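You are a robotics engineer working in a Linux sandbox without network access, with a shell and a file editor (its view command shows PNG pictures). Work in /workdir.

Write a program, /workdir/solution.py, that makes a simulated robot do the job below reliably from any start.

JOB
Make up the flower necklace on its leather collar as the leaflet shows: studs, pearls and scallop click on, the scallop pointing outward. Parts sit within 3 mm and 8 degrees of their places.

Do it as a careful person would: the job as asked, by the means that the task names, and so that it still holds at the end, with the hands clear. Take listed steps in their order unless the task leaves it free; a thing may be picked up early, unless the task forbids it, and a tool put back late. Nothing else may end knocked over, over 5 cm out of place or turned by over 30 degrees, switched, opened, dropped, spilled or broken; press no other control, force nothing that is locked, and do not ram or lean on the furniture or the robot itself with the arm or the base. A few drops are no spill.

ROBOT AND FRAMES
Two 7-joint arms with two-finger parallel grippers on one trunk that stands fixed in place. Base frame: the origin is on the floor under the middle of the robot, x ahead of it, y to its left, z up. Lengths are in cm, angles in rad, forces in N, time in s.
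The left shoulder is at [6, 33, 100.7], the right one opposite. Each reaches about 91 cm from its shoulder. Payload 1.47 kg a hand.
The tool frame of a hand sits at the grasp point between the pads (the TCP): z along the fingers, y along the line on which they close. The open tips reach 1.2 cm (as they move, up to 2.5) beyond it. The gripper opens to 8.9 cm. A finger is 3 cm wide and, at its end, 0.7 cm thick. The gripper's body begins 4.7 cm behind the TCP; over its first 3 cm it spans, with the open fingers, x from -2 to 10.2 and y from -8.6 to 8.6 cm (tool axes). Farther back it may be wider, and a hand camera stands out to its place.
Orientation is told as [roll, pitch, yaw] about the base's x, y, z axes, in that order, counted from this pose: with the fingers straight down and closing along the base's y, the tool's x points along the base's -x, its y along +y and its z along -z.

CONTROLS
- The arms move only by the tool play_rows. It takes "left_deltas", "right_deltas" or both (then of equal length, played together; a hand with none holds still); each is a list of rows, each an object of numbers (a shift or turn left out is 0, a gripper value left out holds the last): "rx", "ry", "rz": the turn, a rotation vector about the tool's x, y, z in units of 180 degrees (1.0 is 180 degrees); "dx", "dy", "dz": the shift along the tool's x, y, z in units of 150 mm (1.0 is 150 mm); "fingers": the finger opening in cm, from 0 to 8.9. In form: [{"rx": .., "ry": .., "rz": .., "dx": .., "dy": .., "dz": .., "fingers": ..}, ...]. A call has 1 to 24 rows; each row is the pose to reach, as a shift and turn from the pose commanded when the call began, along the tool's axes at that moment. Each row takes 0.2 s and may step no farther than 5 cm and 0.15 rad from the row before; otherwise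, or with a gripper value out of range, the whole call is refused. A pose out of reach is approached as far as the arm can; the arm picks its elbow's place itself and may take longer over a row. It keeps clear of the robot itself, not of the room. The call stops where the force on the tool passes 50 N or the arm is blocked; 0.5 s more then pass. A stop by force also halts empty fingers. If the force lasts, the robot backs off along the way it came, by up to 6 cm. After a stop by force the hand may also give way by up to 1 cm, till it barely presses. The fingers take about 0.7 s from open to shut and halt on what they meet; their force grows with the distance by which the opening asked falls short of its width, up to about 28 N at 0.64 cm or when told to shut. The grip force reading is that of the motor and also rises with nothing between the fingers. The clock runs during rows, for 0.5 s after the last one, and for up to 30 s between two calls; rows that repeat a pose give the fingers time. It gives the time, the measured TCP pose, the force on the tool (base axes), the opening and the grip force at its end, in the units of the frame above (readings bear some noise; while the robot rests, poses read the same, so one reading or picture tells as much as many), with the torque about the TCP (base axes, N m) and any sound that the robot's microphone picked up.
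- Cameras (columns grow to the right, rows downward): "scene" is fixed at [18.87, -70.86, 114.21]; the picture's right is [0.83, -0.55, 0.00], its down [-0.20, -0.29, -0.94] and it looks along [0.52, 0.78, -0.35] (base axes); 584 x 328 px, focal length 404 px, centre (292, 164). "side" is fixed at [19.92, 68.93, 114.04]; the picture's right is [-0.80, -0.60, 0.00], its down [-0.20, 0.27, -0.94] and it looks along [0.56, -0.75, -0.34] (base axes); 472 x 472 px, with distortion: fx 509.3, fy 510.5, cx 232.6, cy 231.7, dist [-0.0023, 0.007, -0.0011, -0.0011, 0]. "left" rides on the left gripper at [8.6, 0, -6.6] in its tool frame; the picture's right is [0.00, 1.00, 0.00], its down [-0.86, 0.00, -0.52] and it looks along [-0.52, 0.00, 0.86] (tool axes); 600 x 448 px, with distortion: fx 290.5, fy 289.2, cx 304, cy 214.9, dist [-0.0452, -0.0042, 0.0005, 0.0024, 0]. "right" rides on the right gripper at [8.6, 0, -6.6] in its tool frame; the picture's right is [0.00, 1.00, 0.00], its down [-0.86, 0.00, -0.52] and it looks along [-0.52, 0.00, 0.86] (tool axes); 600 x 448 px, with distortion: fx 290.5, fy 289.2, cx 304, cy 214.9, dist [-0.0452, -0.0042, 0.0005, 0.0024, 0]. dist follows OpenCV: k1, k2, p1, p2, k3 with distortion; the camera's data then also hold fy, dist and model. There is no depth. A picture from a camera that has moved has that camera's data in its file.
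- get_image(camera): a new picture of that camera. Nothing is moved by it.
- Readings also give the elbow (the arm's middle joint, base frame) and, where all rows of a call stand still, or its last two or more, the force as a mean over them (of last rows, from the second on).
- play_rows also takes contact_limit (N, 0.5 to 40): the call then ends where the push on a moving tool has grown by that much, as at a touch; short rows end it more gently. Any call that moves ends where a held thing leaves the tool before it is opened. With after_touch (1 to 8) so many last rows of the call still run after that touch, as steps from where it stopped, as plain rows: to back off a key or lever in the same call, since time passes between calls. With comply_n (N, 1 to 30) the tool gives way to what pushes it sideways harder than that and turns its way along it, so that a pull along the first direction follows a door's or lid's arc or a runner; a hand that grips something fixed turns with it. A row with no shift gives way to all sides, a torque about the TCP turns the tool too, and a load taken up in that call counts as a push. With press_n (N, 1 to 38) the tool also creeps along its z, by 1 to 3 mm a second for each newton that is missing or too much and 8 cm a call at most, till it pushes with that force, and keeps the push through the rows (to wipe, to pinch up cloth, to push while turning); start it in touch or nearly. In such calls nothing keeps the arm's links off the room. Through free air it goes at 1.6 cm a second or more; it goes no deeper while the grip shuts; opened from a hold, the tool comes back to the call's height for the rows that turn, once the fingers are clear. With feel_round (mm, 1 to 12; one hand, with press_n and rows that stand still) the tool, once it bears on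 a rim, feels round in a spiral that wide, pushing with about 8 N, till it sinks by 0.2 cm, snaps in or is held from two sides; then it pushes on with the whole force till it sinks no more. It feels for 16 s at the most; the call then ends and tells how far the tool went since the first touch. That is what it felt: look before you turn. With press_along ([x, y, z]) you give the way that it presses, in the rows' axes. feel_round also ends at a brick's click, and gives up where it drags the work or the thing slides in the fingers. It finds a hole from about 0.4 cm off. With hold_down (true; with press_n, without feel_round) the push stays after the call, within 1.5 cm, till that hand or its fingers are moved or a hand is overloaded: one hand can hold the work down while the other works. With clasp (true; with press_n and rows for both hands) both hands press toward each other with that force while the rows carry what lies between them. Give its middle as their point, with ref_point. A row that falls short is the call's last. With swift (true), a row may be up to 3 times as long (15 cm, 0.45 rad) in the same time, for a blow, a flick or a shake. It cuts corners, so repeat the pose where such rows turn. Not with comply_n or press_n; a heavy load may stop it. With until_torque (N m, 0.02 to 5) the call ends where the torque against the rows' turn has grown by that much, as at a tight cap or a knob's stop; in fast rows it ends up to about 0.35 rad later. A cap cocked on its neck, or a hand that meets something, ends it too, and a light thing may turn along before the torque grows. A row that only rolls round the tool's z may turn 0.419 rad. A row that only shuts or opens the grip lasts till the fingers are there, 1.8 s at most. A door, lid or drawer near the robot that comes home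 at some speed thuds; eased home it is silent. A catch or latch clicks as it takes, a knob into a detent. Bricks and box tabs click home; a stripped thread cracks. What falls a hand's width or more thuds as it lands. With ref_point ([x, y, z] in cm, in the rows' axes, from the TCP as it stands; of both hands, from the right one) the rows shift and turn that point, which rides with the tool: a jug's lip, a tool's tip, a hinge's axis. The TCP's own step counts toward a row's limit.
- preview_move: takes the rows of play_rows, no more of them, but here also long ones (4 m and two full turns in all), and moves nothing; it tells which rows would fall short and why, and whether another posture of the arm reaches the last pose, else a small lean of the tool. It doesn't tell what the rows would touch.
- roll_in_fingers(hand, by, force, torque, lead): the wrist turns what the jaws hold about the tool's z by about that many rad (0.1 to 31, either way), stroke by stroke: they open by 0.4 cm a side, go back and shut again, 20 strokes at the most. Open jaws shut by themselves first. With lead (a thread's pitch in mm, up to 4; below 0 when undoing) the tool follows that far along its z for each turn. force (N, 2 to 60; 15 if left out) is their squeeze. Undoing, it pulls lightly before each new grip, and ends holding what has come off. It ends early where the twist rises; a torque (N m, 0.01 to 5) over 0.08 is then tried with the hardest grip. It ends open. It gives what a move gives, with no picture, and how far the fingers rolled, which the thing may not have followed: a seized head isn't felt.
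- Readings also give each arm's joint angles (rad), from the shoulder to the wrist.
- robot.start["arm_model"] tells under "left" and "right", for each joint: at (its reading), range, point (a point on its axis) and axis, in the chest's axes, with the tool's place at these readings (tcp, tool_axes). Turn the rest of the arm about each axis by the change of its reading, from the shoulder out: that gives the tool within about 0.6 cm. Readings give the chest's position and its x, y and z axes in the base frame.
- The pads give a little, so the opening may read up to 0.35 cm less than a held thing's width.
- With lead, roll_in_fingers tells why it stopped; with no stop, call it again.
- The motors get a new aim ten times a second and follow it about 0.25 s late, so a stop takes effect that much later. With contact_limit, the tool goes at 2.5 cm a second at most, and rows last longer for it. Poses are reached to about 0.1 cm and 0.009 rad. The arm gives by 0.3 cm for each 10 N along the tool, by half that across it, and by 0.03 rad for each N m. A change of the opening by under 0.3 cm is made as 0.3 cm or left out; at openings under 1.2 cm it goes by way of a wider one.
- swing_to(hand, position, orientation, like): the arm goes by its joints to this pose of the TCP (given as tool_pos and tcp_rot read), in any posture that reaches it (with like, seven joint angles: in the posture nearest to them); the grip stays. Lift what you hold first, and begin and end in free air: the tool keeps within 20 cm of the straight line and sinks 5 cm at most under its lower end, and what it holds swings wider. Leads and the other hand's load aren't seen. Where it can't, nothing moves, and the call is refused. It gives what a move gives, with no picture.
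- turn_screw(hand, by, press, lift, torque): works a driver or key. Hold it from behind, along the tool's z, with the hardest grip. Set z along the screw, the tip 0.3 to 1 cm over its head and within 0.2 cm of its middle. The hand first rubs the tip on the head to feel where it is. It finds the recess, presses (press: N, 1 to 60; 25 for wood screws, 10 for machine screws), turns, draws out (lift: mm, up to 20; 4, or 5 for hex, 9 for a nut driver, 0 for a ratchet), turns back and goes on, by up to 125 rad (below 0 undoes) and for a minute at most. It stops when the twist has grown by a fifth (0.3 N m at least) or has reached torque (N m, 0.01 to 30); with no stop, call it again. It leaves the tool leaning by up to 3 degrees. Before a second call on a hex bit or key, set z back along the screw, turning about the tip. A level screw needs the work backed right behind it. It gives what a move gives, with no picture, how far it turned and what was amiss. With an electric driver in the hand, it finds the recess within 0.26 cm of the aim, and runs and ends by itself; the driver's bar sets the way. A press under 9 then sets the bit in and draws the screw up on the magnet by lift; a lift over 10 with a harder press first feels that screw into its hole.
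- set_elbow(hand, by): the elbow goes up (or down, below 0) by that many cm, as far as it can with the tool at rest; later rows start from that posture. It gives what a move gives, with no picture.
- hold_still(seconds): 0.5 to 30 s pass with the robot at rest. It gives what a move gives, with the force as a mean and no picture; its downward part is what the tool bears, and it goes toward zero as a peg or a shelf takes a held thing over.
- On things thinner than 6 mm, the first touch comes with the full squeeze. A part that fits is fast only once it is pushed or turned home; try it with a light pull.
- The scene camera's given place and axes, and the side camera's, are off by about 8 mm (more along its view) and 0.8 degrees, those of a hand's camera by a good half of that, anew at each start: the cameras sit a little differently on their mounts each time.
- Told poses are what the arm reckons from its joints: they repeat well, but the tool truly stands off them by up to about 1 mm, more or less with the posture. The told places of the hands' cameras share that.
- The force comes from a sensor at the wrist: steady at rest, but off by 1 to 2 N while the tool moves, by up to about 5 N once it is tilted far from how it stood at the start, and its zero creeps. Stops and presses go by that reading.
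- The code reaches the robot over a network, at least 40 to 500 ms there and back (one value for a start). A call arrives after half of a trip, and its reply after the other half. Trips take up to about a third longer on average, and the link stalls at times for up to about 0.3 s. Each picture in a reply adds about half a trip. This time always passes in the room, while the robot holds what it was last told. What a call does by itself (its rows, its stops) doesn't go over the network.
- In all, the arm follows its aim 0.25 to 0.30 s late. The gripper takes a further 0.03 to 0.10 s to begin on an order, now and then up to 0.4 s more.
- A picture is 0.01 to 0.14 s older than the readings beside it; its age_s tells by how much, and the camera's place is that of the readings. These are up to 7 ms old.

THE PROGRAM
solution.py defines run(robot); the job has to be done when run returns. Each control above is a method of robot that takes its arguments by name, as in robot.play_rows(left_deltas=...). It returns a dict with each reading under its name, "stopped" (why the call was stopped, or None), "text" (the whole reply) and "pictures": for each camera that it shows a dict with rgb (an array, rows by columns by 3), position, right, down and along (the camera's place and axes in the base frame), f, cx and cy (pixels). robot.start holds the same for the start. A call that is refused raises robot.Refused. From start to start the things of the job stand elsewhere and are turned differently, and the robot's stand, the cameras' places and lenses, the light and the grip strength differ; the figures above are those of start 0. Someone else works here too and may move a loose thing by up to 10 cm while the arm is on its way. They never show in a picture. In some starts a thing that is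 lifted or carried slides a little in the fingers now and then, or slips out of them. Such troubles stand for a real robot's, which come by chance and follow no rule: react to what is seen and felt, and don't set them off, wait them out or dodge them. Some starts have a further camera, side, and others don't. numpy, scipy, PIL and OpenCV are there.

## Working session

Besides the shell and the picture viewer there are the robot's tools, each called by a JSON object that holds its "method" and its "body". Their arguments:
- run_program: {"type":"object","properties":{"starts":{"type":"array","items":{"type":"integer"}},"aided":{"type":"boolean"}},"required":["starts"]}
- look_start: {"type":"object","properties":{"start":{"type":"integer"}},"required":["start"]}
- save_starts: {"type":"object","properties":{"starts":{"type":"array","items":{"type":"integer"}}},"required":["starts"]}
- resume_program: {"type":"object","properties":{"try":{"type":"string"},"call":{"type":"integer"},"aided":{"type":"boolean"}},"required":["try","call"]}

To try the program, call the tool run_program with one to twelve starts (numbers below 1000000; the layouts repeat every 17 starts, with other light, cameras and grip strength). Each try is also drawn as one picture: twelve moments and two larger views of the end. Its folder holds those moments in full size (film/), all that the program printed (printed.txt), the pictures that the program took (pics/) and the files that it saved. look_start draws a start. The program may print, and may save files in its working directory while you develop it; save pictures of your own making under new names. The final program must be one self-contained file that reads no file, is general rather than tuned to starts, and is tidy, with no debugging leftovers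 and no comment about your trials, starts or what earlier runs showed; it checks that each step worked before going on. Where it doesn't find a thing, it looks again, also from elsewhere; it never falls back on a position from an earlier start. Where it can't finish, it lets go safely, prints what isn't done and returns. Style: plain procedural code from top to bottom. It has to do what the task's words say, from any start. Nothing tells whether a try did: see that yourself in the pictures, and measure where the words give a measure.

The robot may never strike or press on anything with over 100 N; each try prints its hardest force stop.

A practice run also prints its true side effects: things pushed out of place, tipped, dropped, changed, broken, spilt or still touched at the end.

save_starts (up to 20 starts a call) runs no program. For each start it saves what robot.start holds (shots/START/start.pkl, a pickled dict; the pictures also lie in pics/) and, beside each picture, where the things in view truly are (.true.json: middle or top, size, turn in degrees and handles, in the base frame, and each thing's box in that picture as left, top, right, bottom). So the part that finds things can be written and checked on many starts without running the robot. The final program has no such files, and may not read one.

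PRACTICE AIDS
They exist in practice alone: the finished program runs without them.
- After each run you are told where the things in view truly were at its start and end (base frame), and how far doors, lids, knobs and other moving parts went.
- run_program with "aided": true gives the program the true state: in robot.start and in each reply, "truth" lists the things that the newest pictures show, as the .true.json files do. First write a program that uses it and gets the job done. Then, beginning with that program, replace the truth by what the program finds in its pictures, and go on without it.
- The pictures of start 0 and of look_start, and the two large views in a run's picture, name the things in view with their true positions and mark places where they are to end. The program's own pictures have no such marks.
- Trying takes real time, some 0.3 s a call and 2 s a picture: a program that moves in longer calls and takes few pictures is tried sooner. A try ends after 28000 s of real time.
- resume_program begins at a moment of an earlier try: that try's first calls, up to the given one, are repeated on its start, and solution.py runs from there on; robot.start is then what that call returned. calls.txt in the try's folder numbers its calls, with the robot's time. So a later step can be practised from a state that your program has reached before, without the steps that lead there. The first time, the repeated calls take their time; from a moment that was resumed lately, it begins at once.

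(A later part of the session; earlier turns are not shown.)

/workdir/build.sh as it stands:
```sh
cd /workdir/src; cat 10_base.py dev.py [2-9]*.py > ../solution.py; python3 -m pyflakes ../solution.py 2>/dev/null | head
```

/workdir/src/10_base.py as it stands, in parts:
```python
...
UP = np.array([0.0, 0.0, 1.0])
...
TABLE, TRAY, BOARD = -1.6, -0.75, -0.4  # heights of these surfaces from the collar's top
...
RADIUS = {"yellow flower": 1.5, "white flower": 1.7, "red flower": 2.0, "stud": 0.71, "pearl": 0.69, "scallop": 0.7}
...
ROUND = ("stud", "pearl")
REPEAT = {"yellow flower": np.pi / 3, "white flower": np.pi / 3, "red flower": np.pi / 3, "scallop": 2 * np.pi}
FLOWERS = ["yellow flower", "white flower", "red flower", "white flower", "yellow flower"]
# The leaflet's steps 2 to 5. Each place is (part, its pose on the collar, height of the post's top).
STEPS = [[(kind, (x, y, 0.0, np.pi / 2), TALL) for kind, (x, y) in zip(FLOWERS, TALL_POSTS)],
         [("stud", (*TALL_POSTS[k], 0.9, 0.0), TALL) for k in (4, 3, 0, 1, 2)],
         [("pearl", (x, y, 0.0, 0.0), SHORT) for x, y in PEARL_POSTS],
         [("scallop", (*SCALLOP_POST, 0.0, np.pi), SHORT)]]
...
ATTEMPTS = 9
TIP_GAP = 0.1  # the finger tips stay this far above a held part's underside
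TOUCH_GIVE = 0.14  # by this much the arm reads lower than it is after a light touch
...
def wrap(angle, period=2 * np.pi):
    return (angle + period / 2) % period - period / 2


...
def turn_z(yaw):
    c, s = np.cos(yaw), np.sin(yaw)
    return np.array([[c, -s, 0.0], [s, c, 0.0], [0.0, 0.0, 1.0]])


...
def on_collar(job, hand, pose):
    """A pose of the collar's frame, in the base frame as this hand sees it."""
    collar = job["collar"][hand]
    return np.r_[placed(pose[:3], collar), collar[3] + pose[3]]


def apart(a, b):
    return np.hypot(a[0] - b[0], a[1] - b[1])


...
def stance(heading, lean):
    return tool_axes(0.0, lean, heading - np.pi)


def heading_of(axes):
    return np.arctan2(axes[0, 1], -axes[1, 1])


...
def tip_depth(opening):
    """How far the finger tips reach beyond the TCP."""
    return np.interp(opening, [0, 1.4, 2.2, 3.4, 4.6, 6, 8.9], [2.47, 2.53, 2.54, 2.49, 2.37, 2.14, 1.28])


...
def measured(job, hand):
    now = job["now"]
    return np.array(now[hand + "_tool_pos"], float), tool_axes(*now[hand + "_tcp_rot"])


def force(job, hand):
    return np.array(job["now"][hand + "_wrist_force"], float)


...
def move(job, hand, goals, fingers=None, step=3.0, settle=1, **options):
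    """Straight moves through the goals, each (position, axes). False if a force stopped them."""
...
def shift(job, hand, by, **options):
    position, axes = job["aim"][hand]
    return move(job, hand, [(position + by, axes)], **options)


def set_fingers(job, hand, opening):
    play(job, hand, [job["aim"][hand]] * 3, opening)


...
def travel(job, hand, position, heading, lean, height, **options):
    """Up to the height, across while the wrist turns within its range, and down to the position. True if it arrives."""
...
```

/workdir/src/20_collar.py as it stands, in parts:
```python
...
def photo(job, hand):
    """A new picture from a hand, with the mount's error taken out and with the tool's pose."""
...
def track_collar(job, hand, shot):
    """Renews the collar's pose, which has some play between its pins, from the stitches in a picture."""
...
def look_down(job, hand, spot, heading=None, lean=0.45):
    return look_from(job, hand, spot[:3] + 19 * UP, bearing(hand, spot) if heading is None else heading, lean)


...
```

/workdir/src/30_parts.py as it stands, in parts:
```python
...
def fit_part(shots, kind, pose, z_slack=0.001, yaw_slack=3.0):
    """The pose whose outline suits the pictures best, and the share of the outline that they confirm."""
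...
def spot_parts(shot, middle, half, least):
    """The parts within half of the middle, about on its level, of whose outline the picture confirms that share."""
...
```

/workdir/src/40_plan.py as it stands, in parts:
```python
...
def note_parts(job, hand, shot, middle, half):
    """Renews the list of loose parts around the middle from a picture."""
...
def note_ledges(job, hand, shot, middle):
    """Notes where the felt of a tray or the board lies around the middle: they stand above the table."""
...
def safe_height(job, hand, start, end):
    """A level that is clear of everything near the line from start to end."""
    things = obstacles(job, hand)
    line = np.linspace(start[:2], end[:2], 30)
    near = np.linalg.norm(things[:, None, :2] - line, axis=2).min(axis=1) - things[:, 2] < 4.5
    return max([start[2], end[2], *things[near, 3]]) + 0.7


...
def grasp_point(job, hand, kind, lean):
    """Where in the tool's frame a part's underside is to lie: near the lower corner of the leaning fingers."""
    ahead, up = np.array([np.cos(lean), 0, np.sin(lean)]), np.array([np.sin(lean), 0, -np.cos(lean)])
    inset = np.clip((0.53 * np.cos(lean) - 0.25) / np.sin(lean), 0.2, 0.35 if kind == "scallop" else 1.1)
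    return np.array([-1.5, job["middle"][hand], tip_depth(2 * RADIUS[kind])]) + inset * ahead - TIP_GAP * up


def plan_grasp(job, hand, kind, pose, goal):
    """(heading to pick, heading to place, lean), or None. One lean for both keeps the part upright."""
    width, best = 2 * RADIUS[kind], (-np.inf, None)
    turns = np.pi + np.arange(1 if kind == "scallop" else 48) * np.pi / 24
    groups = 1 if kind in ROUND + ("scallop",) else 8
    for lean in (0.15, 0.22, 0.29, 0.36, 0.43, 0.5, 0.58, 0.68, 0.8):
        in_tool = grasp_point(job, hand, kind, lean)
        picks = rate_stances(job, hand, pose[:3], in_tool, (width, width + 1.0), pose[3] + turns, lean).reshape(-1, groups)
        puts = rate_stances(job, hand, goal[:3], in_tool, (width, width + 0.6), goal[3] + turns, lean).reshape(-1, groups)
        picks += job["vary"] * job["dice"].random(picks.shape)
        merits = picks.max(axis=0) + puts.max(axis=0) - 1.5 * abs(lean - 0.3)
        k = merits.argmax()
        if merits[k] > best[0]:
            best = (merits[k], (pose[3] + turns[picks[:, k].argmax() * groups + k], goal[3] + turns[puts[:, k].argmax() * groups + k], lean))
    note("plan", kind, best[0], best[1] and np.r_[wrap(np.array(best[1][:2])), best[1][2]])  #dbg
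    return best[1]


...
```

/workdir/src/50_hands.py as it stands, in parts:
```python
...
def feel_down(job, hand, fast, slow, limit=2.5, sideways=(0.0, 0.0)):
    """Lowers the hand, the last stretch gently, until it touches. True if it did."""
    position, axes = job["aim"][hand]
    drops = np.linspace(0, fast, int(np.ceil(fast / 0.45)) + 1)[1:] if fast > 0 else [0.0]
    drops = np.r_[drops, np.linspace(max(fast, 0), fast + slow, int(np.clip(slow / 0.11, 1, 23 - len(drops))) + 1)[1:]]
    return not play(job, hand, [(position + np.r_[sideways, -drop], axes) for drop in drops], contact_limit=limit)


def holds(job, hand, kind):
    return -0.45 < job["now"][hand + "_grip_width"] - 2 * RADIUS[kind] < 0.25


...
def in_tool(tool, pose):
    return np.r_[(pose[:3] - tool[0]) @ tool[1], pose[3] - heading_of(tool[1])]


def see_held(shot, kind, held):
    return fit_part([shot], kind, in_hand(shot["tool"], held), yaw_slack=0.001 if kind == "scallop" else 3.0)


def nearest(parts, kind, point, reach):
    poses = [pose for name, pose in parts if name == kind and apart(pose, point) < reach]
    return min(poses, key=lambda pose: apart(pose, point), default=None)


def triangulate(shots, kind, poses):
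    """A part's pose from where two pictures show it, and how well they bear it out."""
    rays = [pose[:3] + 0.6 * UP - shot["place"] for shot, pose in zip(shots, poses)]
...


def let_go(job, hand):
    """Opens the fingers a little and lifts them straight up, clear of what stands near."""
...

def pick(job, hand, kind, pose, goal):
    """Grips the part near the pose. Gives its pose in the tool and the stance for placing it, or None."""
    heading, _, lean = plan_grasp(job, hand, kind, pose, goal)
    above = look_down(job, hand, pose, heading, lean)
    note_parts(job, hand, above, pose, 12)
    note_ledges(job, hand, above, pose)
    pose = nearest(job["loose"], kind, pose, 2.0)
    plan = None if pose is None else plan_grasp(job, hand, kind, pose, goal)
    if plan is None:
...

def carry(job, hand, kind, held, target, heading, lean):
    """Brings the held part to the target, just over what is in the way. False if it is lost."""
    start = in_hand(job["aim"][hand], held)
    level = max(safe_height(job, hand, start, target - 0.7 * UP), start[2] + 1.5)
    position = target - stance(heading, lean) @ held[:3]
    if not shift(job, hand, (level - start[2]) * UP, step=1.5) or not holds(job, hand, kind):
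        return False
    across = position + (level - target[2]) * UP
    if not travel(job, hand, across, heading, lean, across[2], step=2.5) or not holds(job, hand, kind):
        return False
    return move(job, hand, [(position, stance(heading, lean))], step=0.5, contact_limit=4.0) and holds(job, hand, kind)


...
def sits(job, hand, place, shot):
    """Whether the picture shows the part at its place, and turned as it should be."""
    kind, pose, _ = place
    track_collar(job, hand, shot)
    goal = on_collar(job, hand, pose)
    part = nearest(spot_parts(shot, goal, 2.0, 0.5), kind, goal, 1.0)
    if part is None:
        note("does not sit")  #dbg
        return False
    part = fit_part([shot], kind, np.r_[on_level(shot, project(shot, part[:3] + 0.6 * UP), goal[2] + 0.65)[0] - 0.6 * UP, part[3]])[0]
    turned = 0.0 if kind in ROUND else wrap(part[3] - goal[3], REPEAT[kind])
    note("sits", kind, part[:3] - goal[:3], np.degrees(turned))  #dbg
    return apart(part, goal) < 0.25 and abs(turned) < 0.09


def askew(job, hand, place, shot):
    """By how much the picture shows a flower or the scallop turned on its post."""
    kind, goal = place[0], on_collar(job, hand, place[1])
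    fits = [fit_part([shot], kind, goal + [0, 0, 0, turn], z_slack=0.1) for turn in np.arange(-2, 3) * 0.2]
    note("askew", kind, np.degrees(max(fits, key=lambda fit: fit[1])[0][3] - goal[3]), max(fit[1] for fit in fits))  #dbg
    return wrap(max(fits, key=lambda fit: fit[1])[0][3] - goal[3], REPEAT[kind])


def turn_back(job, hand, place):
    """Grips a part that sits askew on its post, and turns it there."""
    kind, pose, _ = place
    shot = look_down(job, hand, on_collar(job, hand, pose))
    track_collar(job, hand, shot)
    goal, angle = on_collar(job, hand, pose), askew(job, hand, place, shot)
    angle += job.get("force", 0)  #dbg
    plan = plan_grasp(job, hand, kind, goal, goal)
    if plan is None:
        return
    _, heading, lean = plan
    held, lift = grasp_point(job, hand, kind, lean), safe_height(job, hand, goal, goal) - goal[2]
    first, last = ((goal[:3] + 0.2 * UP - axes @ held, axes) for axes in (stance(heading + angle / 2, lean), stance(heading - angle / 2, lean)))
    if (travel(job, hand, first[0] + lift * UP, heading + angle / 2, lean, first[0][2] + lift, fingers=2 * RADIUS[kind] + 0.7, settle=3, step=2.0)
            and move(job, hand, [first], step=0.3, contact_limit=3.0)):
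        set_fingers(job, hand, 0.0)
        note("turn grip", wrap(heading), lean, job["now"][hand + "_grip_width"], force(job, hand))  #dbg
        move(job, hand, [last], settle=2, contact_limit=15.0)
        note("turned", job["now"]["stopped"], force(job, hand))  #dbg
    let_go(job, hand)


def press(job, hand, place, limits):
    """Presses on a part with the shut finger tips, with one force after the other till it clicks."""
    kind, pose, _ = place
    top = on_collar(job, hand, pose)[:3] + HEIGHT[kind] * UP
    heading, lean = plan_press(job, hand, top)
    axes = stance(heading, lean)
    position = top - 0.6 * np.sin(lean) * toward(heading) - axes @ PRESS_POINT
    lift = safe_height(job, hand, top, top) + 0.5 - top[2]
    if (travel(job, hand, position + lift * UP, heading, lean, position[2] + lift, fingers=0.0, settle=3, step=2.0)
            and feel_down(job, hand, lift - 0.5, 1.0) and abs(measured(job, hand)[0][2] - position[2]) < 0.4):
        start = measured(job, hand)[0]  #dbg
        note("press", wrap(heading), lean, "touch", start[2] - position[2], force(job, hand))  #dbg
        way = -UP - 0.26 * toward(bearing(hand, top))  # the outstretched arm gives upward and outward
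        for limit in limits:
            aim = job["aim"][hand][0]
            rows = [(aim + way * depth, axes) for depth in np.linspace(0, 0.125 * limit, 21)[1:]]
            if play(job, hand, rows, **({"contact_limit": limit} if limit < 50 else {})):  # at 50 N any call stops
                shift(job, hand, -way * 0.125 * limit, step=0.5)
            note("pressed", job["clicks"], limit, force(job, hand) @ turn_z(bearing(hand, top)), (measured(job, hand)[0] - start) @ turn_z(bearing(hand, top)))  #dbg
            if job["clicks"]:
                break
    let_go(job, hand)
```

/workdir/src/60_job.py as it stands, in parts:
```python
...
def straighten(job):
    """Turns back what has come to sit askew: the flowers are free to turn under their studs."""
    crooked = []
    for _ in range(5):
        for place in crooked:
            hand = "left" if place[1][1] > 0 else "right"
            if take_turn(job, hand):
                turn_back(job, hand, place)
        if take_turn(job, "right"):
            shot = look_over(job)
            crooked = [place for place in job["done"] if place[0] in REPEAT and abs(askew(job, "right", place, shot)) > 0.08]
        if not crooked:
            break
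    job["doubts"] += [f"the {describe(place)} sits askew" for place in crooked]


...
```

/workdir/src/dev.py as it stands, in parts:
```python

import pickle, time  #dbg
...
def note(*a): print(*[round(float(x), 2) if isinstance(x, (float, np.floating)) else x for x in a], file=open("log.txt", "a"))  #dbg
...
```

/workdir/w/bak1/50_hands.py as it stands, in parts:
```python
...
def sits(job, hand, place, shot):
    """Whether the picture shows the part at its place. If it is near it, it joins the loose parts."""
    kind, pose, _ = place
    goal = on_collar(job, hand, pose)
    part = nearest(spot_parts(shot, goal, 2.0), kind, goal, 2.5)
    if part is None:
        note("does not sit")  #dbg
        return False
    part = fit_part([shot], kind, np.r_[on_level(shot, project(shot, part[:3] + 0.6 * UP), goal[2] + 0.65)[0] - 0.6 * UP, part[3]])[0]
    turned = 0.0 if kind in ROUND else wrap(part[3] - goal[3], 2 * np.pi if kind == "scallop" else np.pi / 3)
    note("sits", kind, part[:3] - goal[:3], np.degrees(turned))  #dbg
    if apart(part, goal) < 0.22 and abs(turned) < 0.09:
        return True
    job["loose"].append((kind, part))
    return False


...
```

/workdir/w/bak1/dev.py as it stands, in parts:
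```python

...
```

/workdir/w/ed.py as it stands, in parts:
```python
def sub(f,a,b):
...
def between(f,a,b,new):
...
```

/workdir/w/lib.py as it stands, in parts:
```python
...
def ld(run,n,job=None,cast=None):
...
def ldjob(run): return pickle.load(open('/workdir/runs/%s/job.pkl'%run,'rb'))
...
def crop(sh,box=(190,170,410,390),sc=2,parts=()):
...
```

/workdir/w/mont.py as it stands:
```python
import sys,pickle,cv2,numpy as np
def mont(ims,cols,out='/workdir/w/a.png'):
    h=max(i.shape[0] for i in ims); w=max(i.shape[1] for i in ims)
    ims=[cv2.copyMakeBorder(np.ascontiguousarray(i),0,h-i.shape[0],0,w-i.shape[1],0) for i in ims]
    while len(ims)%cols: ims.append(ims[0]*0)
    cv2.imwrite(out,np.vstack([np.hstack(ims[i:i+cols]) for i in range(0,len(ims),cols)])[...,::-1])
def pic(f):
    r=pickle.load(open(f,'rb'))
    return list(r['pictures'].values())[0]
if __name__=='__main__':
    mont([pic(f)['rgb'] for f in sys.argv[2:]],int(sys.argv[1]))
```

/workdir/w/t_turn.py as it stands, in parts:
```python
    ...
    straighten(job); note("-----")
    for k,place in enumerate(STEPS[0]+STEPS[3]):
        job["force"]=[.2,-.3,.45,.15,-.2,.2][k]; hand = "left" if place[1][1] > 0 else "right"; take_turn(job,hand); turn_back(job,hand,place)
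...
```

```bash
cd /workdir/w && python3 - <<'E'
from ed import *
between('50_hands.py','def pick(job, hand, kind, pose, goal):','def carry(','''def hover(job, hand, kind, pose, heading, lean):
    """Brings the opened fingers over a part. Gives the tool's position for gripping it, or None."""
    position = pose[:3] - stance(heading, lean) @ grasp_point(job, hand, kind, lean)
    above = position + max(2.2, safe_height(job, hand, pose, pose) - pose[2]) * UP
    arrived = travel(job, hand, above, heading, lean, above[2], fingers=2 * RADIUS[kind] + GAPE, settle=3, step=2.0)
    return position if arrived else None


def take_hold(job, hand, kind, pose, heading, lean):
    """Feels for the level that a part stands on, corrects its pose by that, and grips it. True if it holds."""
    position = hover(job, hand, kind, pose, heading, lean)
    if position is None:
        return False
    rise = TIP_GAP + (tip_depth(2 * RADIUS[kind]) - tip_depth(2 * RADIUS[kind] + GAPE)) * np.cos(lean)
    touched = feel_down(job, hand, job["aim"][hand][0][2] - position[2] + rise - 0.55, 1.1, limit=2.0)
    floor = measured(job, hand)[0][2]
    higher = floor + rise + TOUCH_GIVE - position[2]  # what the touch says against the pictures
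    note("touch", touched, higher, force(job, hand))  #dbg
    if not touched or abs(higher) > 0.3 + 0.05 * job["vary"]:
        return False
    pose[2] += np.clip(0.6 * higher, -0.15, 0.15)
    shift(job, hand, 0.5 * UP)
    move(job, hand, [(np.r_[position[:2], floor + rise], stance(heading, lean))])
    set_fingers(job, hand, 0.0)
    note("grip", job["now"][hand + "_grip_width"], job["now"][hand + "_grip_force"], force(job, hand), measured(job, hand)[0][2] - floor - rise)  #dbg
    return holds(job, hand, kind)


def pick(job, hand, kind, pose, goal):
    """Grips the part near the pose. Gives its pose in the tool and the stance for placing it, or None."""
    heading, _, lean = plan_grasp(job, hand, kind, pose, goal)
    above = look_down(job, hand, pose, heading, lean)
    note_parts(job, hand, above, pose, 12)
    note_ledges(job, hand, above, pose)
    pose = nearest(job["loose"], kind, pose, 2.0)
    plan = None if pose is None else plan_grasp(job, hand, kind, pose, goal)
    if plan is None or hover(job, hand, kind, pose, plan[0], plan[2]) is None:
        note("not there")  #dbg
        return None
    close = photo(job, hand)
    again = nearest(spot_parts(close, pose, 2.0, 0.5), kind, pose, 1.5)
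    if again is None:
        note("gone")  #dbg
        return None
    found, support = triangulate([above, close], kind, [pose, again])
    note("at", found, support, found[2] - job["collar"][hand][2])  #dbg
    if support < 0.6 or not TABLE - 0.5 < found[2] - job["collar"][hand][2] < 1.8:
        return None
    pose[:] = found
    heading, put_heading, lean = plan_grasp(job, hand, kind, pose, goal) or plan
    if take_hold(job, hand, kind, pose, heading, lean):
        shot = photo(job, hand)
        expected = in_tool(shot["tool"], pose)
        expected[1] = job["middle"][hand]
        gripped, support = see_held(shot, kind, expected)
        note("held", in_tool(shot["tool"], gripped), in_tool(shot["tool"], gripped) - in_tool(shot["tool"], pose), support)  #dbg
        if support > 0.45 and apart(gripped, pose) < 0.35:
            job["loose"] = [(name, other) for name, other in job["loose"] if other is not pose]
            job["middle"][hand] = (job["middle"][hand] + in_tool(shot["tool"], gripped)[1]) / 2
            turned = 0.0 if kind in ROUND else gripped[3] - pose[3] - wrap(heading_of(shot["tool"][1]) - heading)
            return in_tool(shot["tool"], gripped), put_heading - turned, lean
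    set_fingers(job, hand, 2 * RADIUS[kind] + GAPE)
    let_go(job, hand)
    return None


''')
between('50_hands.py','def askew(job, hand, place, shot):','def press(','''def askew(job, hand, place, shot):
    """By how much the picture shows a flower turned on its post."""
    goal = on_collar(job, hand, place[1])
    fits = [fit_part([shot], place[0], goal + [0, 0, 0, turn], z_slack=0.1) for turn in np.arange(-2, 3) * np.pi / 15]
    note("askew", place[0], np.degrees(max(fits, key=lambda fit: fit[1])[0][3] - goal[3]), max(fit[1] for fit in fits))  #dbg
    return wrap(max(fits, key=lambda fit: fit[1])[0][3] - goal[3], np.pi / 3)


def turn_back(job, hand, place):
    """Grips a flower that sits askew on its post, and turns it there."""
    kind, pose, _ = place
    shot = look_down(job, hand, on_collar(job, hand, pose))
    track_collar(job, hand, shot)
    goal, angle = on_collar(job, hand, pose), askew(job, hand, place, shot)
    angle += job.get("force", 0)  #dbg
    plan = plan_grasp(job, hand, kind, goal, goal)
    if plan is None:
        return
    heading, _, lean = plan
    if take_hold(job, hand, kind, goal, heading + angle / 2, lean):
        position, axes = job["aim"][hand]
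        move(job, hand, [(goal[:3] + turn_z(-angle) @ (position - goal[:3]), turn_z(-angle) @ axes)], settle=2, contact_limit=10.0)
        note("turned", wrap(heading), lean, job["now"]["stopped"], force(job, hand))  #dbg
    set_fingers(job, hand, 2 * RADIUS[kind] + 0.7)
    let_go(job, hand)


''')
sub('50_hands.py','''wrap(part[3] - goal[3], REPEAT[kind])
    note("sits"''','''wrap(part[3] - goal[3], 2 * np.pi if kind == "scallop" else np.pi / 3)
    note("sits"''')
sub('10_base.py','''REPEAT = {"yellow flower": np.pi / 3, "white flower": np.pi / 3, "red flower": np.pi / 3, "scallop": 2 * np.pi}
''','')
sub('10_base.py','TIP_GAP = 0.1 ','GAPE = 1.0  # the fingers open this much wider than a part to take it\nTIP_GAP = 0.1 ')
sub('40_plan.py','(width, width + 1.0)','(width, width + GAPE)')
sub('60_job.py','''[place for place in job["done"] if place[0] in REPEAT and abs(''','''[place for place in STEPS[0] if abs(''')
sub('60_job.py','"""Turns back what has come to sit askew: the flowers are free to turn under their studs."""','"""Turns back any flower that the later work has turned: they are free to spin under their studs."""')
sub('60_job.py','''    for _ in range(5):
        for place in crooked:''','''    for attempt in range(6):
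        job["vary"] = 0.5 * max(0, attempt - 1)
        for place in crooked:''')
E
cd ..; sh build.sh; sed -i 's/STEPS\[0\]+STEPS\[3\]/STEPS[0]/' w/t_turn.py; python3 w/t_turn.py 017_start2006; python3 w/tr.py 018_start2006 1118 1135 | cut -c1-170
```

```text
1121.7 l {} [69.34, 6.45, 85.14] [0.007, 0.452, 2.746] [-0.6, 1.4, -0.3] 8.87   
1125.0 l {} [73.47, 5.49, 81.91] [0.004, 0.803, 2.098] [-0.6, 1.9, 0.3] 3.67   
1127.9 l {3.0} [73.42, 5.46, 78.87] [0.005, 0.803, 2.098] [-1.0, 2.3, -0.1] 3.67   
1130.0 l {} [73.62, 5.48, 80.59] [-0.003, 0.813, 2.094] [1.1, 1.0, 4.9] 0.0  in row 2 (left hand): the force on the tool passed its limit at 50 N  
1131.7 l {15.0} [73.78, 5.51, 80.6] [-0.009, 0.81, 2.002] [-1.8, 3.0, 1.5] 0.0  in row 2 (left hand): the force on the tool changed by as much as was 
1133.2 l {} [73.77, 5.5, 83.0] [-0.009, 0.808, 2.002] [-0.8, 1.8, -0.4] 0.0   
1134.5 l {} [73.82, 5.46, 87.93] [-0.011, 0.808, 2.002] [-0.7, 1.9, 0.1] 0.0   
```

{"method": "resume_program", "body": {"try": "017_start2006", "call": 469, "aided": true}}

```text
start 2006: the program ran to its end; ended at 1124 s after 132 calls; force stops 0; side effects: none; picture: runs/020_start2006/film.png
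truly, at the start (base frame, cm): resin flower middle [66.4, 28.0, 75.2], turned -97.0 degrees; resin flower middle [72.3, -23.7, 75.2], turned -68.0 degrees; resin flower middle [58.6, 22.6, 75.2], turned -63.0 degrees; resin flower middle [74.1, 33.4, 75.2], turned -46.0 degrees; resin flower middle [59.5, -37.7, 75.2], turned -17.0 degrees; turquoise stud middle [60.2, 35.3, 75.5], turned -97.0 degrees; turquoise stud middle [65.5, 21.7, 75.5], turned -97.0 degrees; turquoise stud middle [58.4, -25.0, 75.5], turned -85.0 degrees; turquoise stud middle [65.9, -30.7, 75.5], turned -85.0 degrees; turquoise stud middle [72.9, -30.1, 75.5], turned -85.0 degrees; pearl middle [59.4, 28.9, 75.4], turned -97.0 degrees; pearl middle [67.2, 34.3, 75.4], turned -97.0 degrees; pearl middle [72.5, 20.7, 75.4], turned -97.0 degrees; pearl middle [59.0, -31.3, 75.4], turned -85.0 degrees; pearl middle [65.4, -24.3, 75.4], turned -85.0 degrees; pearl middle [73.5, -36.5, 75.4], turned -85.0 degrees
truly, at the end (base frame, cm): resin flower middle [67.3, -2.8, 76.0], turned -152.0 degrees; resin flower middle [68.8, -7.7, 76.0], turned -33.0 degrees; resin flower middle [69.4, 2.1, 76.0], turned -94.0 degrees; resin flower middle [73.8, 4.6, 76.0], turned -155.0 degrees; resin flower middle [73.0, -10.6, 76.0], turned 89.0 degrees; turquoise stud middle [69.3, 2.1, 77.2], turned -130.0 degrees; turquoise stud middle [73.8, 4.6, 77.2], turned -116.0 degrees; turquoise stud middle [67.3, -2.7, 77.2], turned -72.0 degrees; turquoise stud middle [68.8, -7.7, 77.2], turned -62.0 degrees; turquoise stud middle [73.0, -10.6, 77.2], turned -73.0 degrees; pearl middle [65.0, 1.0, 76.3], turned -145.0 degrees; pearl middle [70.1, 5.6, 76.3], turned -41.0 degrees; pearl middle [77.1,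 3.6, 76.3], turned -163.0 degrees; pearl middle [64.7, -6.2, 76.3], turned -48.0 degrees; pearl middle [76.4, -10.0, 76.3], turned -35.0 degrees; pearl middle [69.3, -11.3, 76.3], turned -149.0 degrees
The necklace is made up.
```

```bash
cd /workdir && grep -v -E "^(plan|  true|sits)" runs/020_start2006/log.txt | awk '/^askew/{printf "[%s %s %s] ",substr($2,1,1),$(NF-1),$NF; next}{print substr($0,1,170)}' | uniq | head -70
```

```text
collar 138 [71.7  -3.17 75.71] 0.017
[y 0.86 0.79] [w -2.32 1.0] [r 0.39 0.79] [w -0.85 1.0] [y 8.75 0.83] collar 140 [71.69 -3.15 75.69] 0.018
[y 9.42 0.62] touch True 0.01 [-0.3 -0.1  1. ]
grip 2.89 28.1 [-0.7 -0.4  0.3] -0.0
turned 1.07 0.8 None [-0.1 -0.1  0.5]
collar 138 [71.69 -3.14 75.7 ] 0.015
[y 0.95 0.79] [w -2.37 1.0] [r 0.6 0.73] [w -0.89 1.0] [y -0.07 0.85] -----
collar 135 [71.69 -3.05 75.73] 0.014
[y 0.58 0.74] touch True 0.04 [-1.2  2.5  0.5]
grip 2.92 28.0 [-1.1  2.1 -0.2] -0.0
turned -1.03 0.8 None [-0.9  2.3  0.2]
collar 158 [71.75 -3.03 75.75] 0.006
[w -2.33 0.81] touch True -0.01 [-0.8  1.9  0.3]
grip 3.26 27.2 [-1.5  4.4  2.3] 0.14
turned -1.3 0.43 None [-3.4  2.8  2.6]
collar 156 [71.75 -3.17 75.72] 0.014
[r 0.31 0.72] touch True 0.02 [-0.7 -0.1  0.5]
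grip 4.01 27.8 [-0.8  0.2  0.4] 0.02
turned 0.28 0.5 None [-1.6  0.   3.1]
collar 157 [71.74 -3.11 75.71] 0.015
[w -0.97 0.82] touch True 0.01 [-0.5  0.2  0.7]
grip 3.13 28.1 [-0.6  0.1  0. ] -0.02
turned 1.32 0.43 None [-0.7  0.1  0. ]
collar 141 [71.68 -3.08 75.7 ] 0.011
[y 1.57 0.77] touch True 0.01 [-0.2  0.   0.9]
grip 2.89 27.7 [-0.4 -0.3  0.7] 0.03
turned 1.06 0.8 None [-0.5  0.4  0.4]
-----
collar 132 [71.68 -3.07 75.73] 0.008
[y -11.1 0.88] [w 14.09 1.0] [r -25.54 0.75] [w -11.04 1.0] [y 9.63 0.88] collar 132 [71.68 -2.98 75.77] 0.006
[y -11.57 0.75] touch True -0.01 [-1.   1.9  0.8]
grip 2.92 27.8 [-1.7  2.2  1.1] 0.02
turned -1.04 0.8 None [-1.9  1.9  0.1]
collar 157 [71.79 -3.01 75.74] 0.002
[w 14.15 0.8] touch True -0.01 [-0.9  1.7  0.1]
grip 3.26 27.8 [-1.8  2.4  1.7] 0.11
turned -1.31 0.43 None [-2.1  3.7  2.5]
collar 144 [71.7  -3.04 75.72] -0.035
[r -25.41 0.68] touch True 0.01 [-0.6 -0.2  0.8]
grip 3.81 27.8 [-1.   0.   0.2] -0.05
turned 0.75 0.5 None [-0.8 -0.3  0.4]
collar 153 [71.56 -3.01 75.7 ] -0.043
[w -10.92 0.79] touch True 0.02 [-0.2 -0.2  0.9]
grip 3.16 27.6 [-0.8 -0.4  0.4] 0.01
turned 1.27 0.43 None [-0.7 -0.5  0.3]
collar 122 [71.52 -3.01 75.69] -0.049
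[y 10.05 0.69] touch True 0.01 [-0.5 -0.7  0.9]
grip 2.96 27.8 [-0.4 -0.4  0.6] -0.06
turned 1.0 0.8 None [-0.7 -0.5  0.4]
collar 142 [71.59 -3.03 75.71] -0.050
[y -1.94 0.85] [w -0.57 1.0] [r 1.39 0.64] [w -0.32 1.0] [y 2.04 0.76] collar 141 [71.56 -3.02 75.72] -0.051
collar 141 [71.56 -3.02 75.72] -0.051
does not sit
collar 111 [71.56 -3.06 75.71] -0.050
collar 141 [71.56 -3.02 75.72] -0.051
```

```bash
cd /workdir && grep "50 N" runs/017_start13/trace.txt | head -1 | cut -c1-12; grep -n "TROUBLE" -B4 -A12 runs/017_start2001/log.txt runs/017_start2010/log.txt -h | grep -v plan | cut -c1-200;  grep -h "^pressed" runs/017*/log.txt | awk '{print $2,$3}' | sort | uniq -c
```

```text
260.4 right 
103-grip 2.96 28.4 [ 0.1 -0.5 -0.1] 0.05
104-  true 44 [-0.59 -0.04  2.41] 0 -25.0
105-held [-0.63  0.03  2.79  0.13] [0.01 0.02 0.   0.  ] 0.89
106-SHORT False [ -9.03 -24.06  -0.04] [ 73.26 -10.85  80.63]
107:TROUBLE False stopped in row 4 (right hand): the held thing left the tool; the commanded pose is now the measured one 
108-stopped in row 4 (right hand): the held thing left the tool; the commanded pose is now the measured one
109-===== ('yellow flower', (1.87, -7.66, 0.0, 1.5707963267948966), 1.45) 1 264.2
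113-at [ 63.97 -38.45  74.92   0.32] 0.88 -0.72
115-touch True 0.02 [ 0.  -0.2 -0.1]
116-grip 2.96 28.1 [-0.3 -0.4 -0.3] 0.02
117-  true 48 [-0.72 -0.02  2.44] 0 -102.0
118-held [-0.69  0.03  2.74  1.18] [ 0.03  0.07  0.01 -0.  ] 0.88
119-  true 49 [-0.57  0.02  2.38] 0 28.0
--
44-touch True -0.01 [-0.2 -0.4  0.3]
45-grip 3.4 27.7 [-0.2 -0.1  0.1] 0.02
46-  true 26 [-0.4  -0.02  2.38] 0 -58.0
47-held [-0.56 -0.02  2.73  0.26] [-0.   -0.02 -0.    0.  ] 0.96
48:TROUBLE False stopped in row 9 (left hand): the held thing left the tool; the commanded pose is now the measured one 
49-stopped in row 9 (left hand): the held thing left the tool; the commanded pose is now the measured one
50-collar 159 [71.62 -3.04 75.66] -0.005
51-does not sit
52-===== ('white flower', (-2.49, 4.955, 0.0, 1.5707963267948966), 1.45) 1 132.7
56-at [68.15  3.56 75.65  0.46] 0.89 -0.01
58-touch True 0.09 [-0.4 -0.3  0.5]
59-grip 3.19 28.2 [-0.2 -0.2  0.1] 0.03
60-  true 30 [-0.79 -0.07  2.46] 0 -93.0
      8 0 26.0
    136 1 26.0
      8 1 40.0
```

```bash
cd /workdir && python3 w/tr.py 017_start13 244 275 j | cut -c1-230; grep -n "=====" runs/017_start13/log.txt | head -12 | cut -c1-120
```

```text
247.9 r {} [53.49, -36.36, 85.06] [-0.003, 0.29, 2.628] [0.2, -0.6, 0.3] 8.84   [0.072, 0.066, -0.122, 2.423, -0.298, 0.405, 0.724]
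251.1 r {} [58.96, -39.32, 80.04] [0.004, 0.293, 2.623] [0.2, -0.9, 0.0] 3.99   [0.024, 0.34, -0.133, 2.234, -0.257, 0.312, 0.658]
253.0 r {} [58.95, -39.33, 80.05] [0.004, 0.293, 2.623] [0.3, -1.3, 0.0] 3.99   [0.024, 0.34, -0.133, 2.234, -0.255, 0.312, 0.658]
256.4 r {2.0} [58.98, -39.4, 77.56] [0.004, 0.293, 2.623] [0.0, -1.0, 0.7] 3.99  in row 13 (right hand): the force on the tool changed by as much as w [0.031, 0.405, -0.145, 2.232, -0.265, 0.25, 0.674]
257.7 r {} [58.94, -39.38, 78.07] [0.004, 0.293, 2.623] [0.5, -0.9, 0.3] 3.99   [0.03, 0.391, -0.143, 2.232, -0.264, 0.264, 0.67]
259.0 r {} [58.88, -39.36, 77.73] [-0.005, 0.288, 2.63] [0.2, -1.1, 0.5] 3.99   [0.012, 0.396, -0.126, 2.236, -0.251, 0.251, 0.648]
260.4 r {} [59.13, -39.44, 78.22] [-0.006, 0.295, 2.627] [-0.1, -1.0, 0.1] 0.0  in row 2 (right hand): the force on the tool passed its limit at 50 N [0.014, 0.391, -0.129, 2.231, -0.251, 0.258, 0.649]
262.3 r {} [59.08, -39.44, 78.21] [-0.007, 0.295, 2.627] [0.1, -0.8, 0.3] 3.99   [0.014, 0.389, -0.129, 2.234, -0.251, 0.255, 0.649]
263.9 r {} [59.07, -39.43, 80.7] [-0.007, 0.295, 2.627] [0.0, -1.0, 0.2] 3.99   [0.009, 0.326, -0.119, 2.234, -0.237, 0.318, 0.632]
266.1 r {} [54.11, -36.62, 84.67] [-0.002, 0.363, 2.63] [0.1, -1.1, 0.3] 8.88   [0.099, 0.082, -0.166, 2.445, -0.459, 0.316, 0.862]
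268.6 r {} [53.91, -38.49, 85.06] [-0.003, 0.29, 2.646] [0.2, -1.2, 0.3] 8.88   [0.051, 0.082, -0.148, 2.409, -0.253, 0.394, 0.62]
271.7 r {} [59.39, -41.33, 80.08] [0.002, 0.359, 2.526] [0.0, -1.5, 0.3] 3.97   [0.089, 0.356, -0.234, 2.241, -0.365, 0.251, 0.838]
273.7 r {} [59.36, -41.33, 80.06] [0.002, 0.36, 2.649] [-0.1, -1.2, 0.1] 3.97   [0.003, 0.347, -0.161, 2.26, -0.339, 0.213, 0.674]
20:===== ('yellow flower', (1.87, 7.66, 0.0, 1.5707963267948966), 1.45) 0 95.6
36:===== ('white flower', (-2.49, 4.955, 0.0, 1.5707963267948966), 1.45) 0 127.7
52:===== ('red flower', (-4.3, 0.0, 0.0, 1.5707963267948966), 1.45) 0 160.0
57:===== ('red flower', (-4.3, 0.0, 0.0, 1.5707963267948966), 1.45) 1 167.4
61:===== ('red flower', (-4.3, 0.0, 0.0, 1.5707963267948966), 1.45) 2 170.3
77:===== ('white flower', (-2.49, -4.955, 0.0, 1.5707963267948966), 1.45) 0 205.1
94:===== ('yellow flower', (1.87, -7.66, 0.0, 1.5707963267948966), 1.45) 0 242.9
102:===== ('yellow flower', (1.87, -7.66, 0.0, 1.5707963267948966), 1.45) 1 263.9
106:===== ('yellow flower', (1.87, -7.66, 0.0, 1.5707963267948966), 1.45) 2 266.1
132:===== ('stud', (1.87, -7.66, 0.9, 0.0), 1.45) 0 302.2
160:===== ('stud', (-2.49, -4.955, 0.9, 0.0), 1.45) 0 354.0
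178:===== ('stud', (1.87, 7.66, 0.9, 0.0), 1.45) 0 396.5
```

```bash
cd /workdir && sed -n 94,118p runs/017_start13/log.txt | cut -c1-130; cd w; python3 - <<'E'
from lib import *
import re
run='017_start13'; job=ldjob(run); ims=[]
for n in range(41,52):
    s=ld(run,n,job); T=[(t['centre'],t['yaw'],t.get('tilt')) for t in s['truth'] if t['size'][0]==3.0 and t['centre'][1]<-20]
    print(n,s['tool'][0],T)
    if T and len(ims)<6: ims.append(crop(s,(150,130,450,400),1.5))
mont(ims,3)
E
```

```text
===== ('yellow flower', (1.87, -7.66, 0.0, 1.5707963267948966), 1.45) 0 242.9
plan yellow flower 2.88 [-0.51  1.45  0.29]
plan yellow flower 2.88 [-0.51  1.45  0.29]
plan yellow flower 2.88 [-0.52  1.45  0.29]
at [ 59.11 -39.45  74.88  -0.38] 0.86 -0.8
plan yellow flower 2.88 [-0.51  1.45  0.29]
touch True 0.06 [ 0.  -1.   0.7]
grip 0.0 22.5 [-0.1 -1.   0.1] 0.49
===== ('yellow flower', (1.87, -7.66, 0.0, 1.5707963267948966), 1.45) 1 263.9
plan yellow flower 3.2 [0.4  1.31 0.36]
plan yellow flower 3.23 [-0.51  1.45  0.36]
not there
===== ('yellow flower', (1.87, -7.66, 0.0, 1.5707963267948966), 1.45) 2 266.1
plan yellow flower 3.71 [0.43 1.31 0.36]
plan yellow flower 3.81 [-0.49  1.45  0.29]
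plan yellow flower 3.81 [-0.62  1.31  0.36]
at [ 59.51 -41.43  74.95  -0.36] 0.86 -0.72
plan yellow flower 3.67 [-0.49  1.45  0.36]
touch True -0.02 [ 0.5 -1.3  0.7]
grip 2.96 28.1 [ 0.3 -1.4  0.3] -0.0
  true 47 [-0.7   0.04  2.44] 0 -21.0
held [-0.77 -0.02  2.7   0.14] [ 0.01 -0.09  0.    0.01] 0.85
  true 48 [-0.72 -0.04  2.43] 0 90.0
collar 105 [71.72 -2.95 75.65] 0.005
line up 48 [-0.11 -0.04 -1.98] slid 0.02 0.6 yaw 0.01
41 [69.1  -7.96 81.02] [([59.1, -39.5, 75.2], -22.0, 0)]
42 [ 53.5  -36.29  85.07] [([59.1, -39.5, 75.2], -22.0, 0)]
43 [ 58.95 -39.32  80.04] [([59.1, -39.5, 75.2], -22.0, 0)]
44 [ 54.12 -36.63  84.67] [([59.5, -41.5, 75.2], -21.0, 0)]
45 [ 53.89 -38.49  85.06] [([59.5, -41.5, 75.2], -21.0, 0)]
46 [ 59.37 -41.3   80.08] [([59.5, -41.5, 75.2], -21.0, 0)]
47 [ 59.35 -41.26  77.74] [([59.5, -41.4, 75.2], -21.0, 0)]
48 [ 73.71 -10.79  80.43] []
49 [ 73.49 -10.85  80.99] []
50 [63.32 -5.15 82.94] []
51 [ 66.87 -33.16  85.12] []
```

View /workdir/w/a.png

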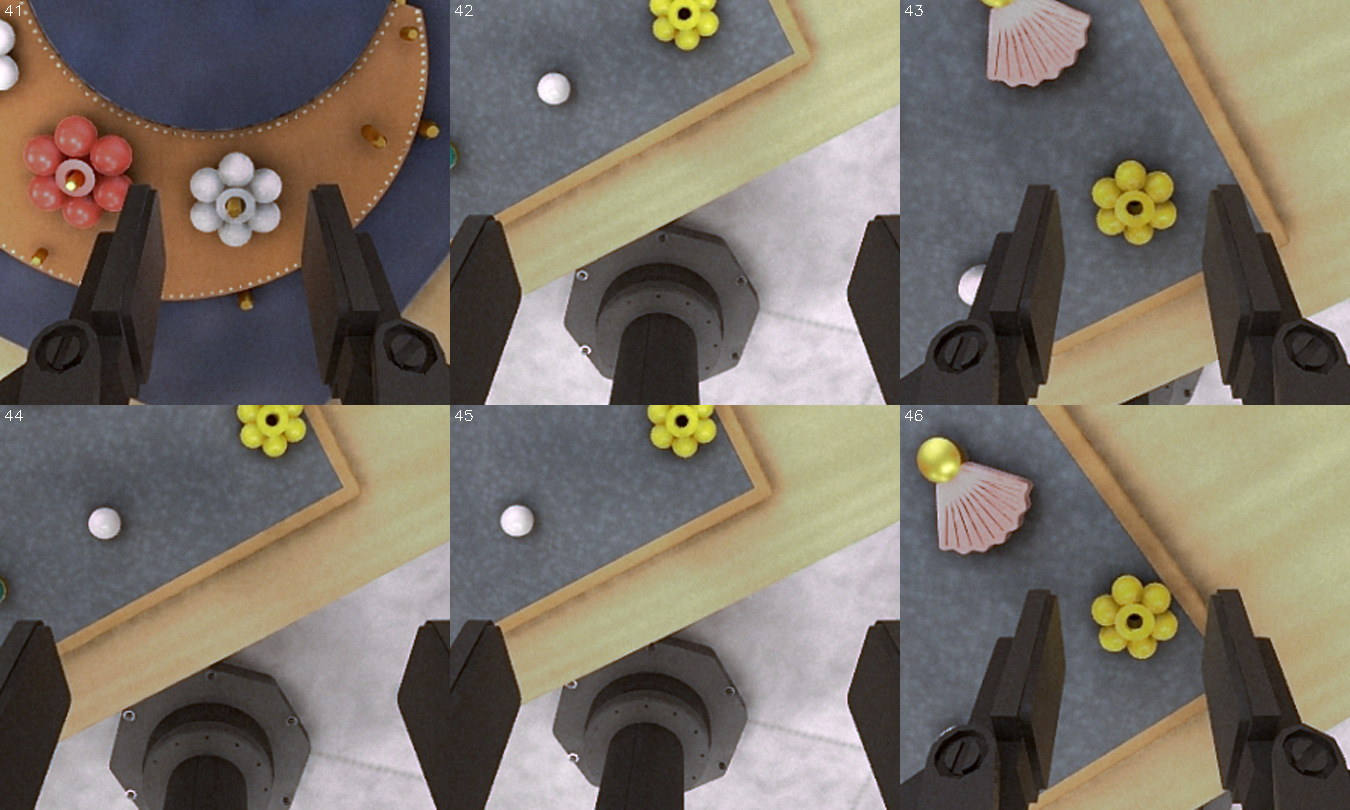

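```bash
cd /workdir && for r in 012_start13 016_start13 017_start13 017_start2002; do echo $r; grep -E "^(=====|at |gone|not there|grip)" runs/$r/log.txt | head -32 | awk '/^=====/{printf "\n %s %s", $2,$3; next}{printf " | %s", substr($0,1,26)}' | cut -c1-200; echo; done; grep -h "^grip" runs/01[67]*/log.txt | awk '{n[$NF>0.1]++} $NF>0.1{print} END{print n[0],n[1]}'
```

```text
012_start13

 ('yellow flower', | at [78.93 32.8  75.01  0.2 | grip 2.75 27.9 [ 0.  -0.3 
 ('white flower', | at [63.32 21.98 74.96 -0.0 | grip 3.36 28.3 [-0.1 -0.3 
 ('red flower', | at [71.12 27.38 74.95  0.3 | grip 3.84 27.7 [-0.1 -0.3 
 ('white flower',
 ('white flower', | not there
 ('white flower',
 ('white flower',
 ('stud', (1.87, | at [ 73.17 -33.15  75.04   | grip 1.41 28.0 [ 0.3 -0.7 
 ('stud', (1.87, | at [ 66.16 -33.1   74.98   | grip 1.41 27.9 [ 0.4 -1.  
 ('stud', (1.87, | gone
 ('stud', (1.87, | at [ 59.21 -26.66  75.03   | grip 1.41 27.7 [ 0.7 -0.8 
 ('pearl', (5.19, | at [72.   33.74 75.08  0.  | grip 1.36 28.1 [ 0.8 -0.4 
 ('pearl', (-1.87, | at [64.22 28.34 75.07 -0.  | grip 1.36 28.5 [ 0.6 -0.4 
 ('pearl', (-6.745,

016_start13

 ('yellow flower', | at [78.91 32.79 75.    0.2 | grip 2.75 28.3 [ 0.3 -0.2 
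 ('white flower', | at [63.34 21.98 75.   -0.0 | grip 3.36 27.7 [-0.1  0.  
 ('red flower', | at [71.13 27.38 75.01  0.3 | grip 3.84 28.0 [ 0.  -0.3 
 ('white flower', | at [ 73.17 -26.76  74.92   | grip 3.28 28.1 [ 0.4 -0.8 
 ('white flower', | at [69.24 -7.9  75.7   0.3 | grip 3.19 28.3 [ 0.8 -0.1 
 ('yellow flower', | at [ 59.1  -39.48  74.91   | grip 2.96 28.1 [ 0.1 -1.1 
 ('stud', (1.87, | at [ 73.18 -33.15  75.02   | grip 1.41 27.6 [ 0.5 -0.3 
 ('stud', (-2.49, | at [ 66.2  -33.09  75.11   | grip 1.41 27.9 [ 0.3 -0.6 
 ('stud', (1.87, | at [70.26 21.05 74.95 -0.  | grip 1.41 28.0 [ 0.4 -0.4 
 ('stud', (-2.49, | at [65.03 34.66 74.97  0.  | grip 1.41 27.7 [ 0.2  0.2 
 ('stud', (-4.3, | at [ 59.21 -26.65  75.08  

017_start13

 ('yellow flower', | at [78.91 32.79 74.91  0.2 | grip 2.83 27.8 [ 0.5 -0.2 
 ('white flower', | at [63.33 21.99 74.94 -0.0 | grip 3.36 28.2 [-0.2 -0.6 
 ('red flower', | gone
 ('red flower', | not there
 ('red flower', | at [76.96 23.5  74.93  0.4 | grip 3.67 28.1 [-0.4  0.3 
 ('white flower', | at [ 73.18 -26.73  74.93   | grip 3.28 27.6 [ 0.2 -0.8 
 ('yellow flower', | at [ 59.11 -39.45  74.88   | grip 0.0 22.5 [-0.1 -1.   
 ('yellow flower', | not there
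 ('yellow flower', | at [ 59.51 -41.43  74.95   | grip 2.96 28.1 [ 0.3 -1.4 
 ('stud', (1.87, | at [ 73.27 -33.13  75.05   | grip 1.41 28.2 [ 0.5 -0.4 
 ('stud', (-2.49, | at [ 66.28 -33.1   75.05   | grip 1.41 27.6 [ 0.5 -0.9 
 ('stud', (1.87, | at [70.25 21.03 74.95 -0. 

017_start2002

 ('yellow flower', | at [78.75 32.84 74.9   0.2 | grip 2.84 27.7 [0.4 0.2 1.
 ('white flower', | at [63.18 21.98 74.96 -0.0 | grip 3.36 28.1 [-0.1  0.1 
 ('red flower', | at [70.95 27.4  74.9   0.3 | grip 3.77 27.5 [ 0.2 -0.4 
 ('white flower', | at [ 73.17 -26.62  74.86   | grip 3.21 27.7 [-0.5  0.4 
 ('yellow flower', | at [ 59.15 -39.43  74.87   | grip 2.95 28.4 [-0.4  0.4 
 ('stud', (1.87, | at [ 73.1  -33.01  74.76   | grip 1.4 27.7 [-0.3  0.5  
 ('stud', (-2.49, | at [ 66.12 -32.99  74.75   | grip 1.4 28.3 [-0.4  0.4  
 ('stud', (1.87, | at [70.13 21.06 74.93  0.  | grip 1.4 27.5 [0.1 0.2 0.2
 ('stud', (-2.49, | at [64.91 34.67 74.97  0.  | grip 1.4 28.3 [ 0.2 -0.3  
 ('stud', (-4.3, | at [ 59.15 -26.56  74.82   | grip 1.4 27.9 [-0.3  0.6  
 ('pearl', (5.19, | at [71.82 33.74 74.95  0. 

grip 3.2 27.5 [0.4 0.  1.8] 0.15
grip 0.0 22.5 [-0.1 -1.   0.1] 0.49
grip 0.0 22.6 [0.  0.  4.5] 0.23
grip 0.0 22.2 [ 0.6  1.2 10.6] 0.74
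grip 0.0 20.3 [ 0.1 -0.1  0.6] 0.39
grip 3.2 27.7 [1.  0.3 3. ] 0.13
384 6
```

```bash
cd /workdir && for f in runs/01[67]*/log.txt; do awk -v f=$f '/^=====/{k=$2 $3 " a" $(NF-1) " t" $NF} /^plan/{p=$0} /^touch/{t=$3} /^at /{a=substr($0,1,32)} /^grip/{ if ($NF>0.07 || $2<1.2) print substr(f,6,13),k,a,substr(p,length(p)-18),"touch",t,$0}' $f; done | cut -c1-210
```

```text
016_start1100 ('whiteflower', a1 t137.5 at [69.26  1.78 75.73  0.39] 0.9 [-0.66 -0.53  0.36] touch -0.02 grip 3.2 27.5 [0.4 0.  1.8] 0.15
016_start1102 ('stud',(-2.49, a0 t341.6 at [61.74 34.34 74.92 -0.  ] 0.9 [-0.   -0.39  0.29] touch 0.04 grip 1.34 27.9 [0.8 0.4 0.1] 0.1
016_start1105 ('whiteflower', a0 t189.3 at [ 72.51 -23.68  74.92  -0.14] [-0.14  0.52  0.29] touch 0.02 grip 3.2 27.6 [ 0.6 -0.2  1.3] 0.1
017_start1103 ('redflower', a0 t131.3 at [73.5  29.04 74.99 -0.09] 0.8 [-0.09 -0.53  0.29] touch -0.04 grip 3.81 27.5 [-0.3 -0.2  2.1] 0.1
017_start1103 ('yellowflower', a0 t194.2 at [ 66.51 -43.82  74.91  -0.06] [-0.19  1.44  0.29] touch -0.01 grip 0.0 20.7 [ 0.  -0.2 -0.2] -0.04
017_start13/l ('yellowflower', a0 t242.9 at [ 59.11 -39.45  74.88  -0.38] [-0.51  1.45  0.29] touch 0.06 grip 0.0 22.5 [-0.1 -1.   0.1] 0.49
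017_start2001 ('whiteflower', a0 t120.4 at [59.05 20.39 74.94 -0.09] 0.9 [-0.22 -0.66  0.29] touch 0.03 grip 0.0 22.6 [0.  0.  4.5] 0.23
017_start2003 ('stud',(1.87, a0 t311.0 at [66.3  20.5  74.83  0.  ] 0.9 [-0.26 -0.4   0.29] touch 0.09 grip 1.4 28.2 [-0.1  0.1  0. ] 0.08
017_start2006 ('whiteflower', a0 t156.0 at [58.6  22.6  74.96 -0.06] 0.9 [-0.19 -0.66  0.29] touch -0.02 grip 0.0 22.2 [ 0.6  1.2 10.6] 0.74
017_start2010 ('yellowflower', a0 t222.7 at [ 58.05 -36.39  74.86  -0.5 ] 87 [0.42 1.44 0.29] touch 0.12 grip 0.0 20.3 [ 0.1 -0.1  0.6] 0.39
017_start2011 ('whiteflower', a0 t176.7 at [ 73.18 -25.06  74.86  -0.04] [-0.04  0.52  0.29] touch 0.02 grip 3.2 27.7 [1.  0.3 3. ] 0.13
017_start2011 ('pearl',(-6.745, a0 t531.0 at [82.83 20.02 74.94  0.  ] 1.0 [-0.13 -0.8   0.36] touch 0.03 grip 1.36 27.8 [0.5 0.3 2. ] 0.09
```

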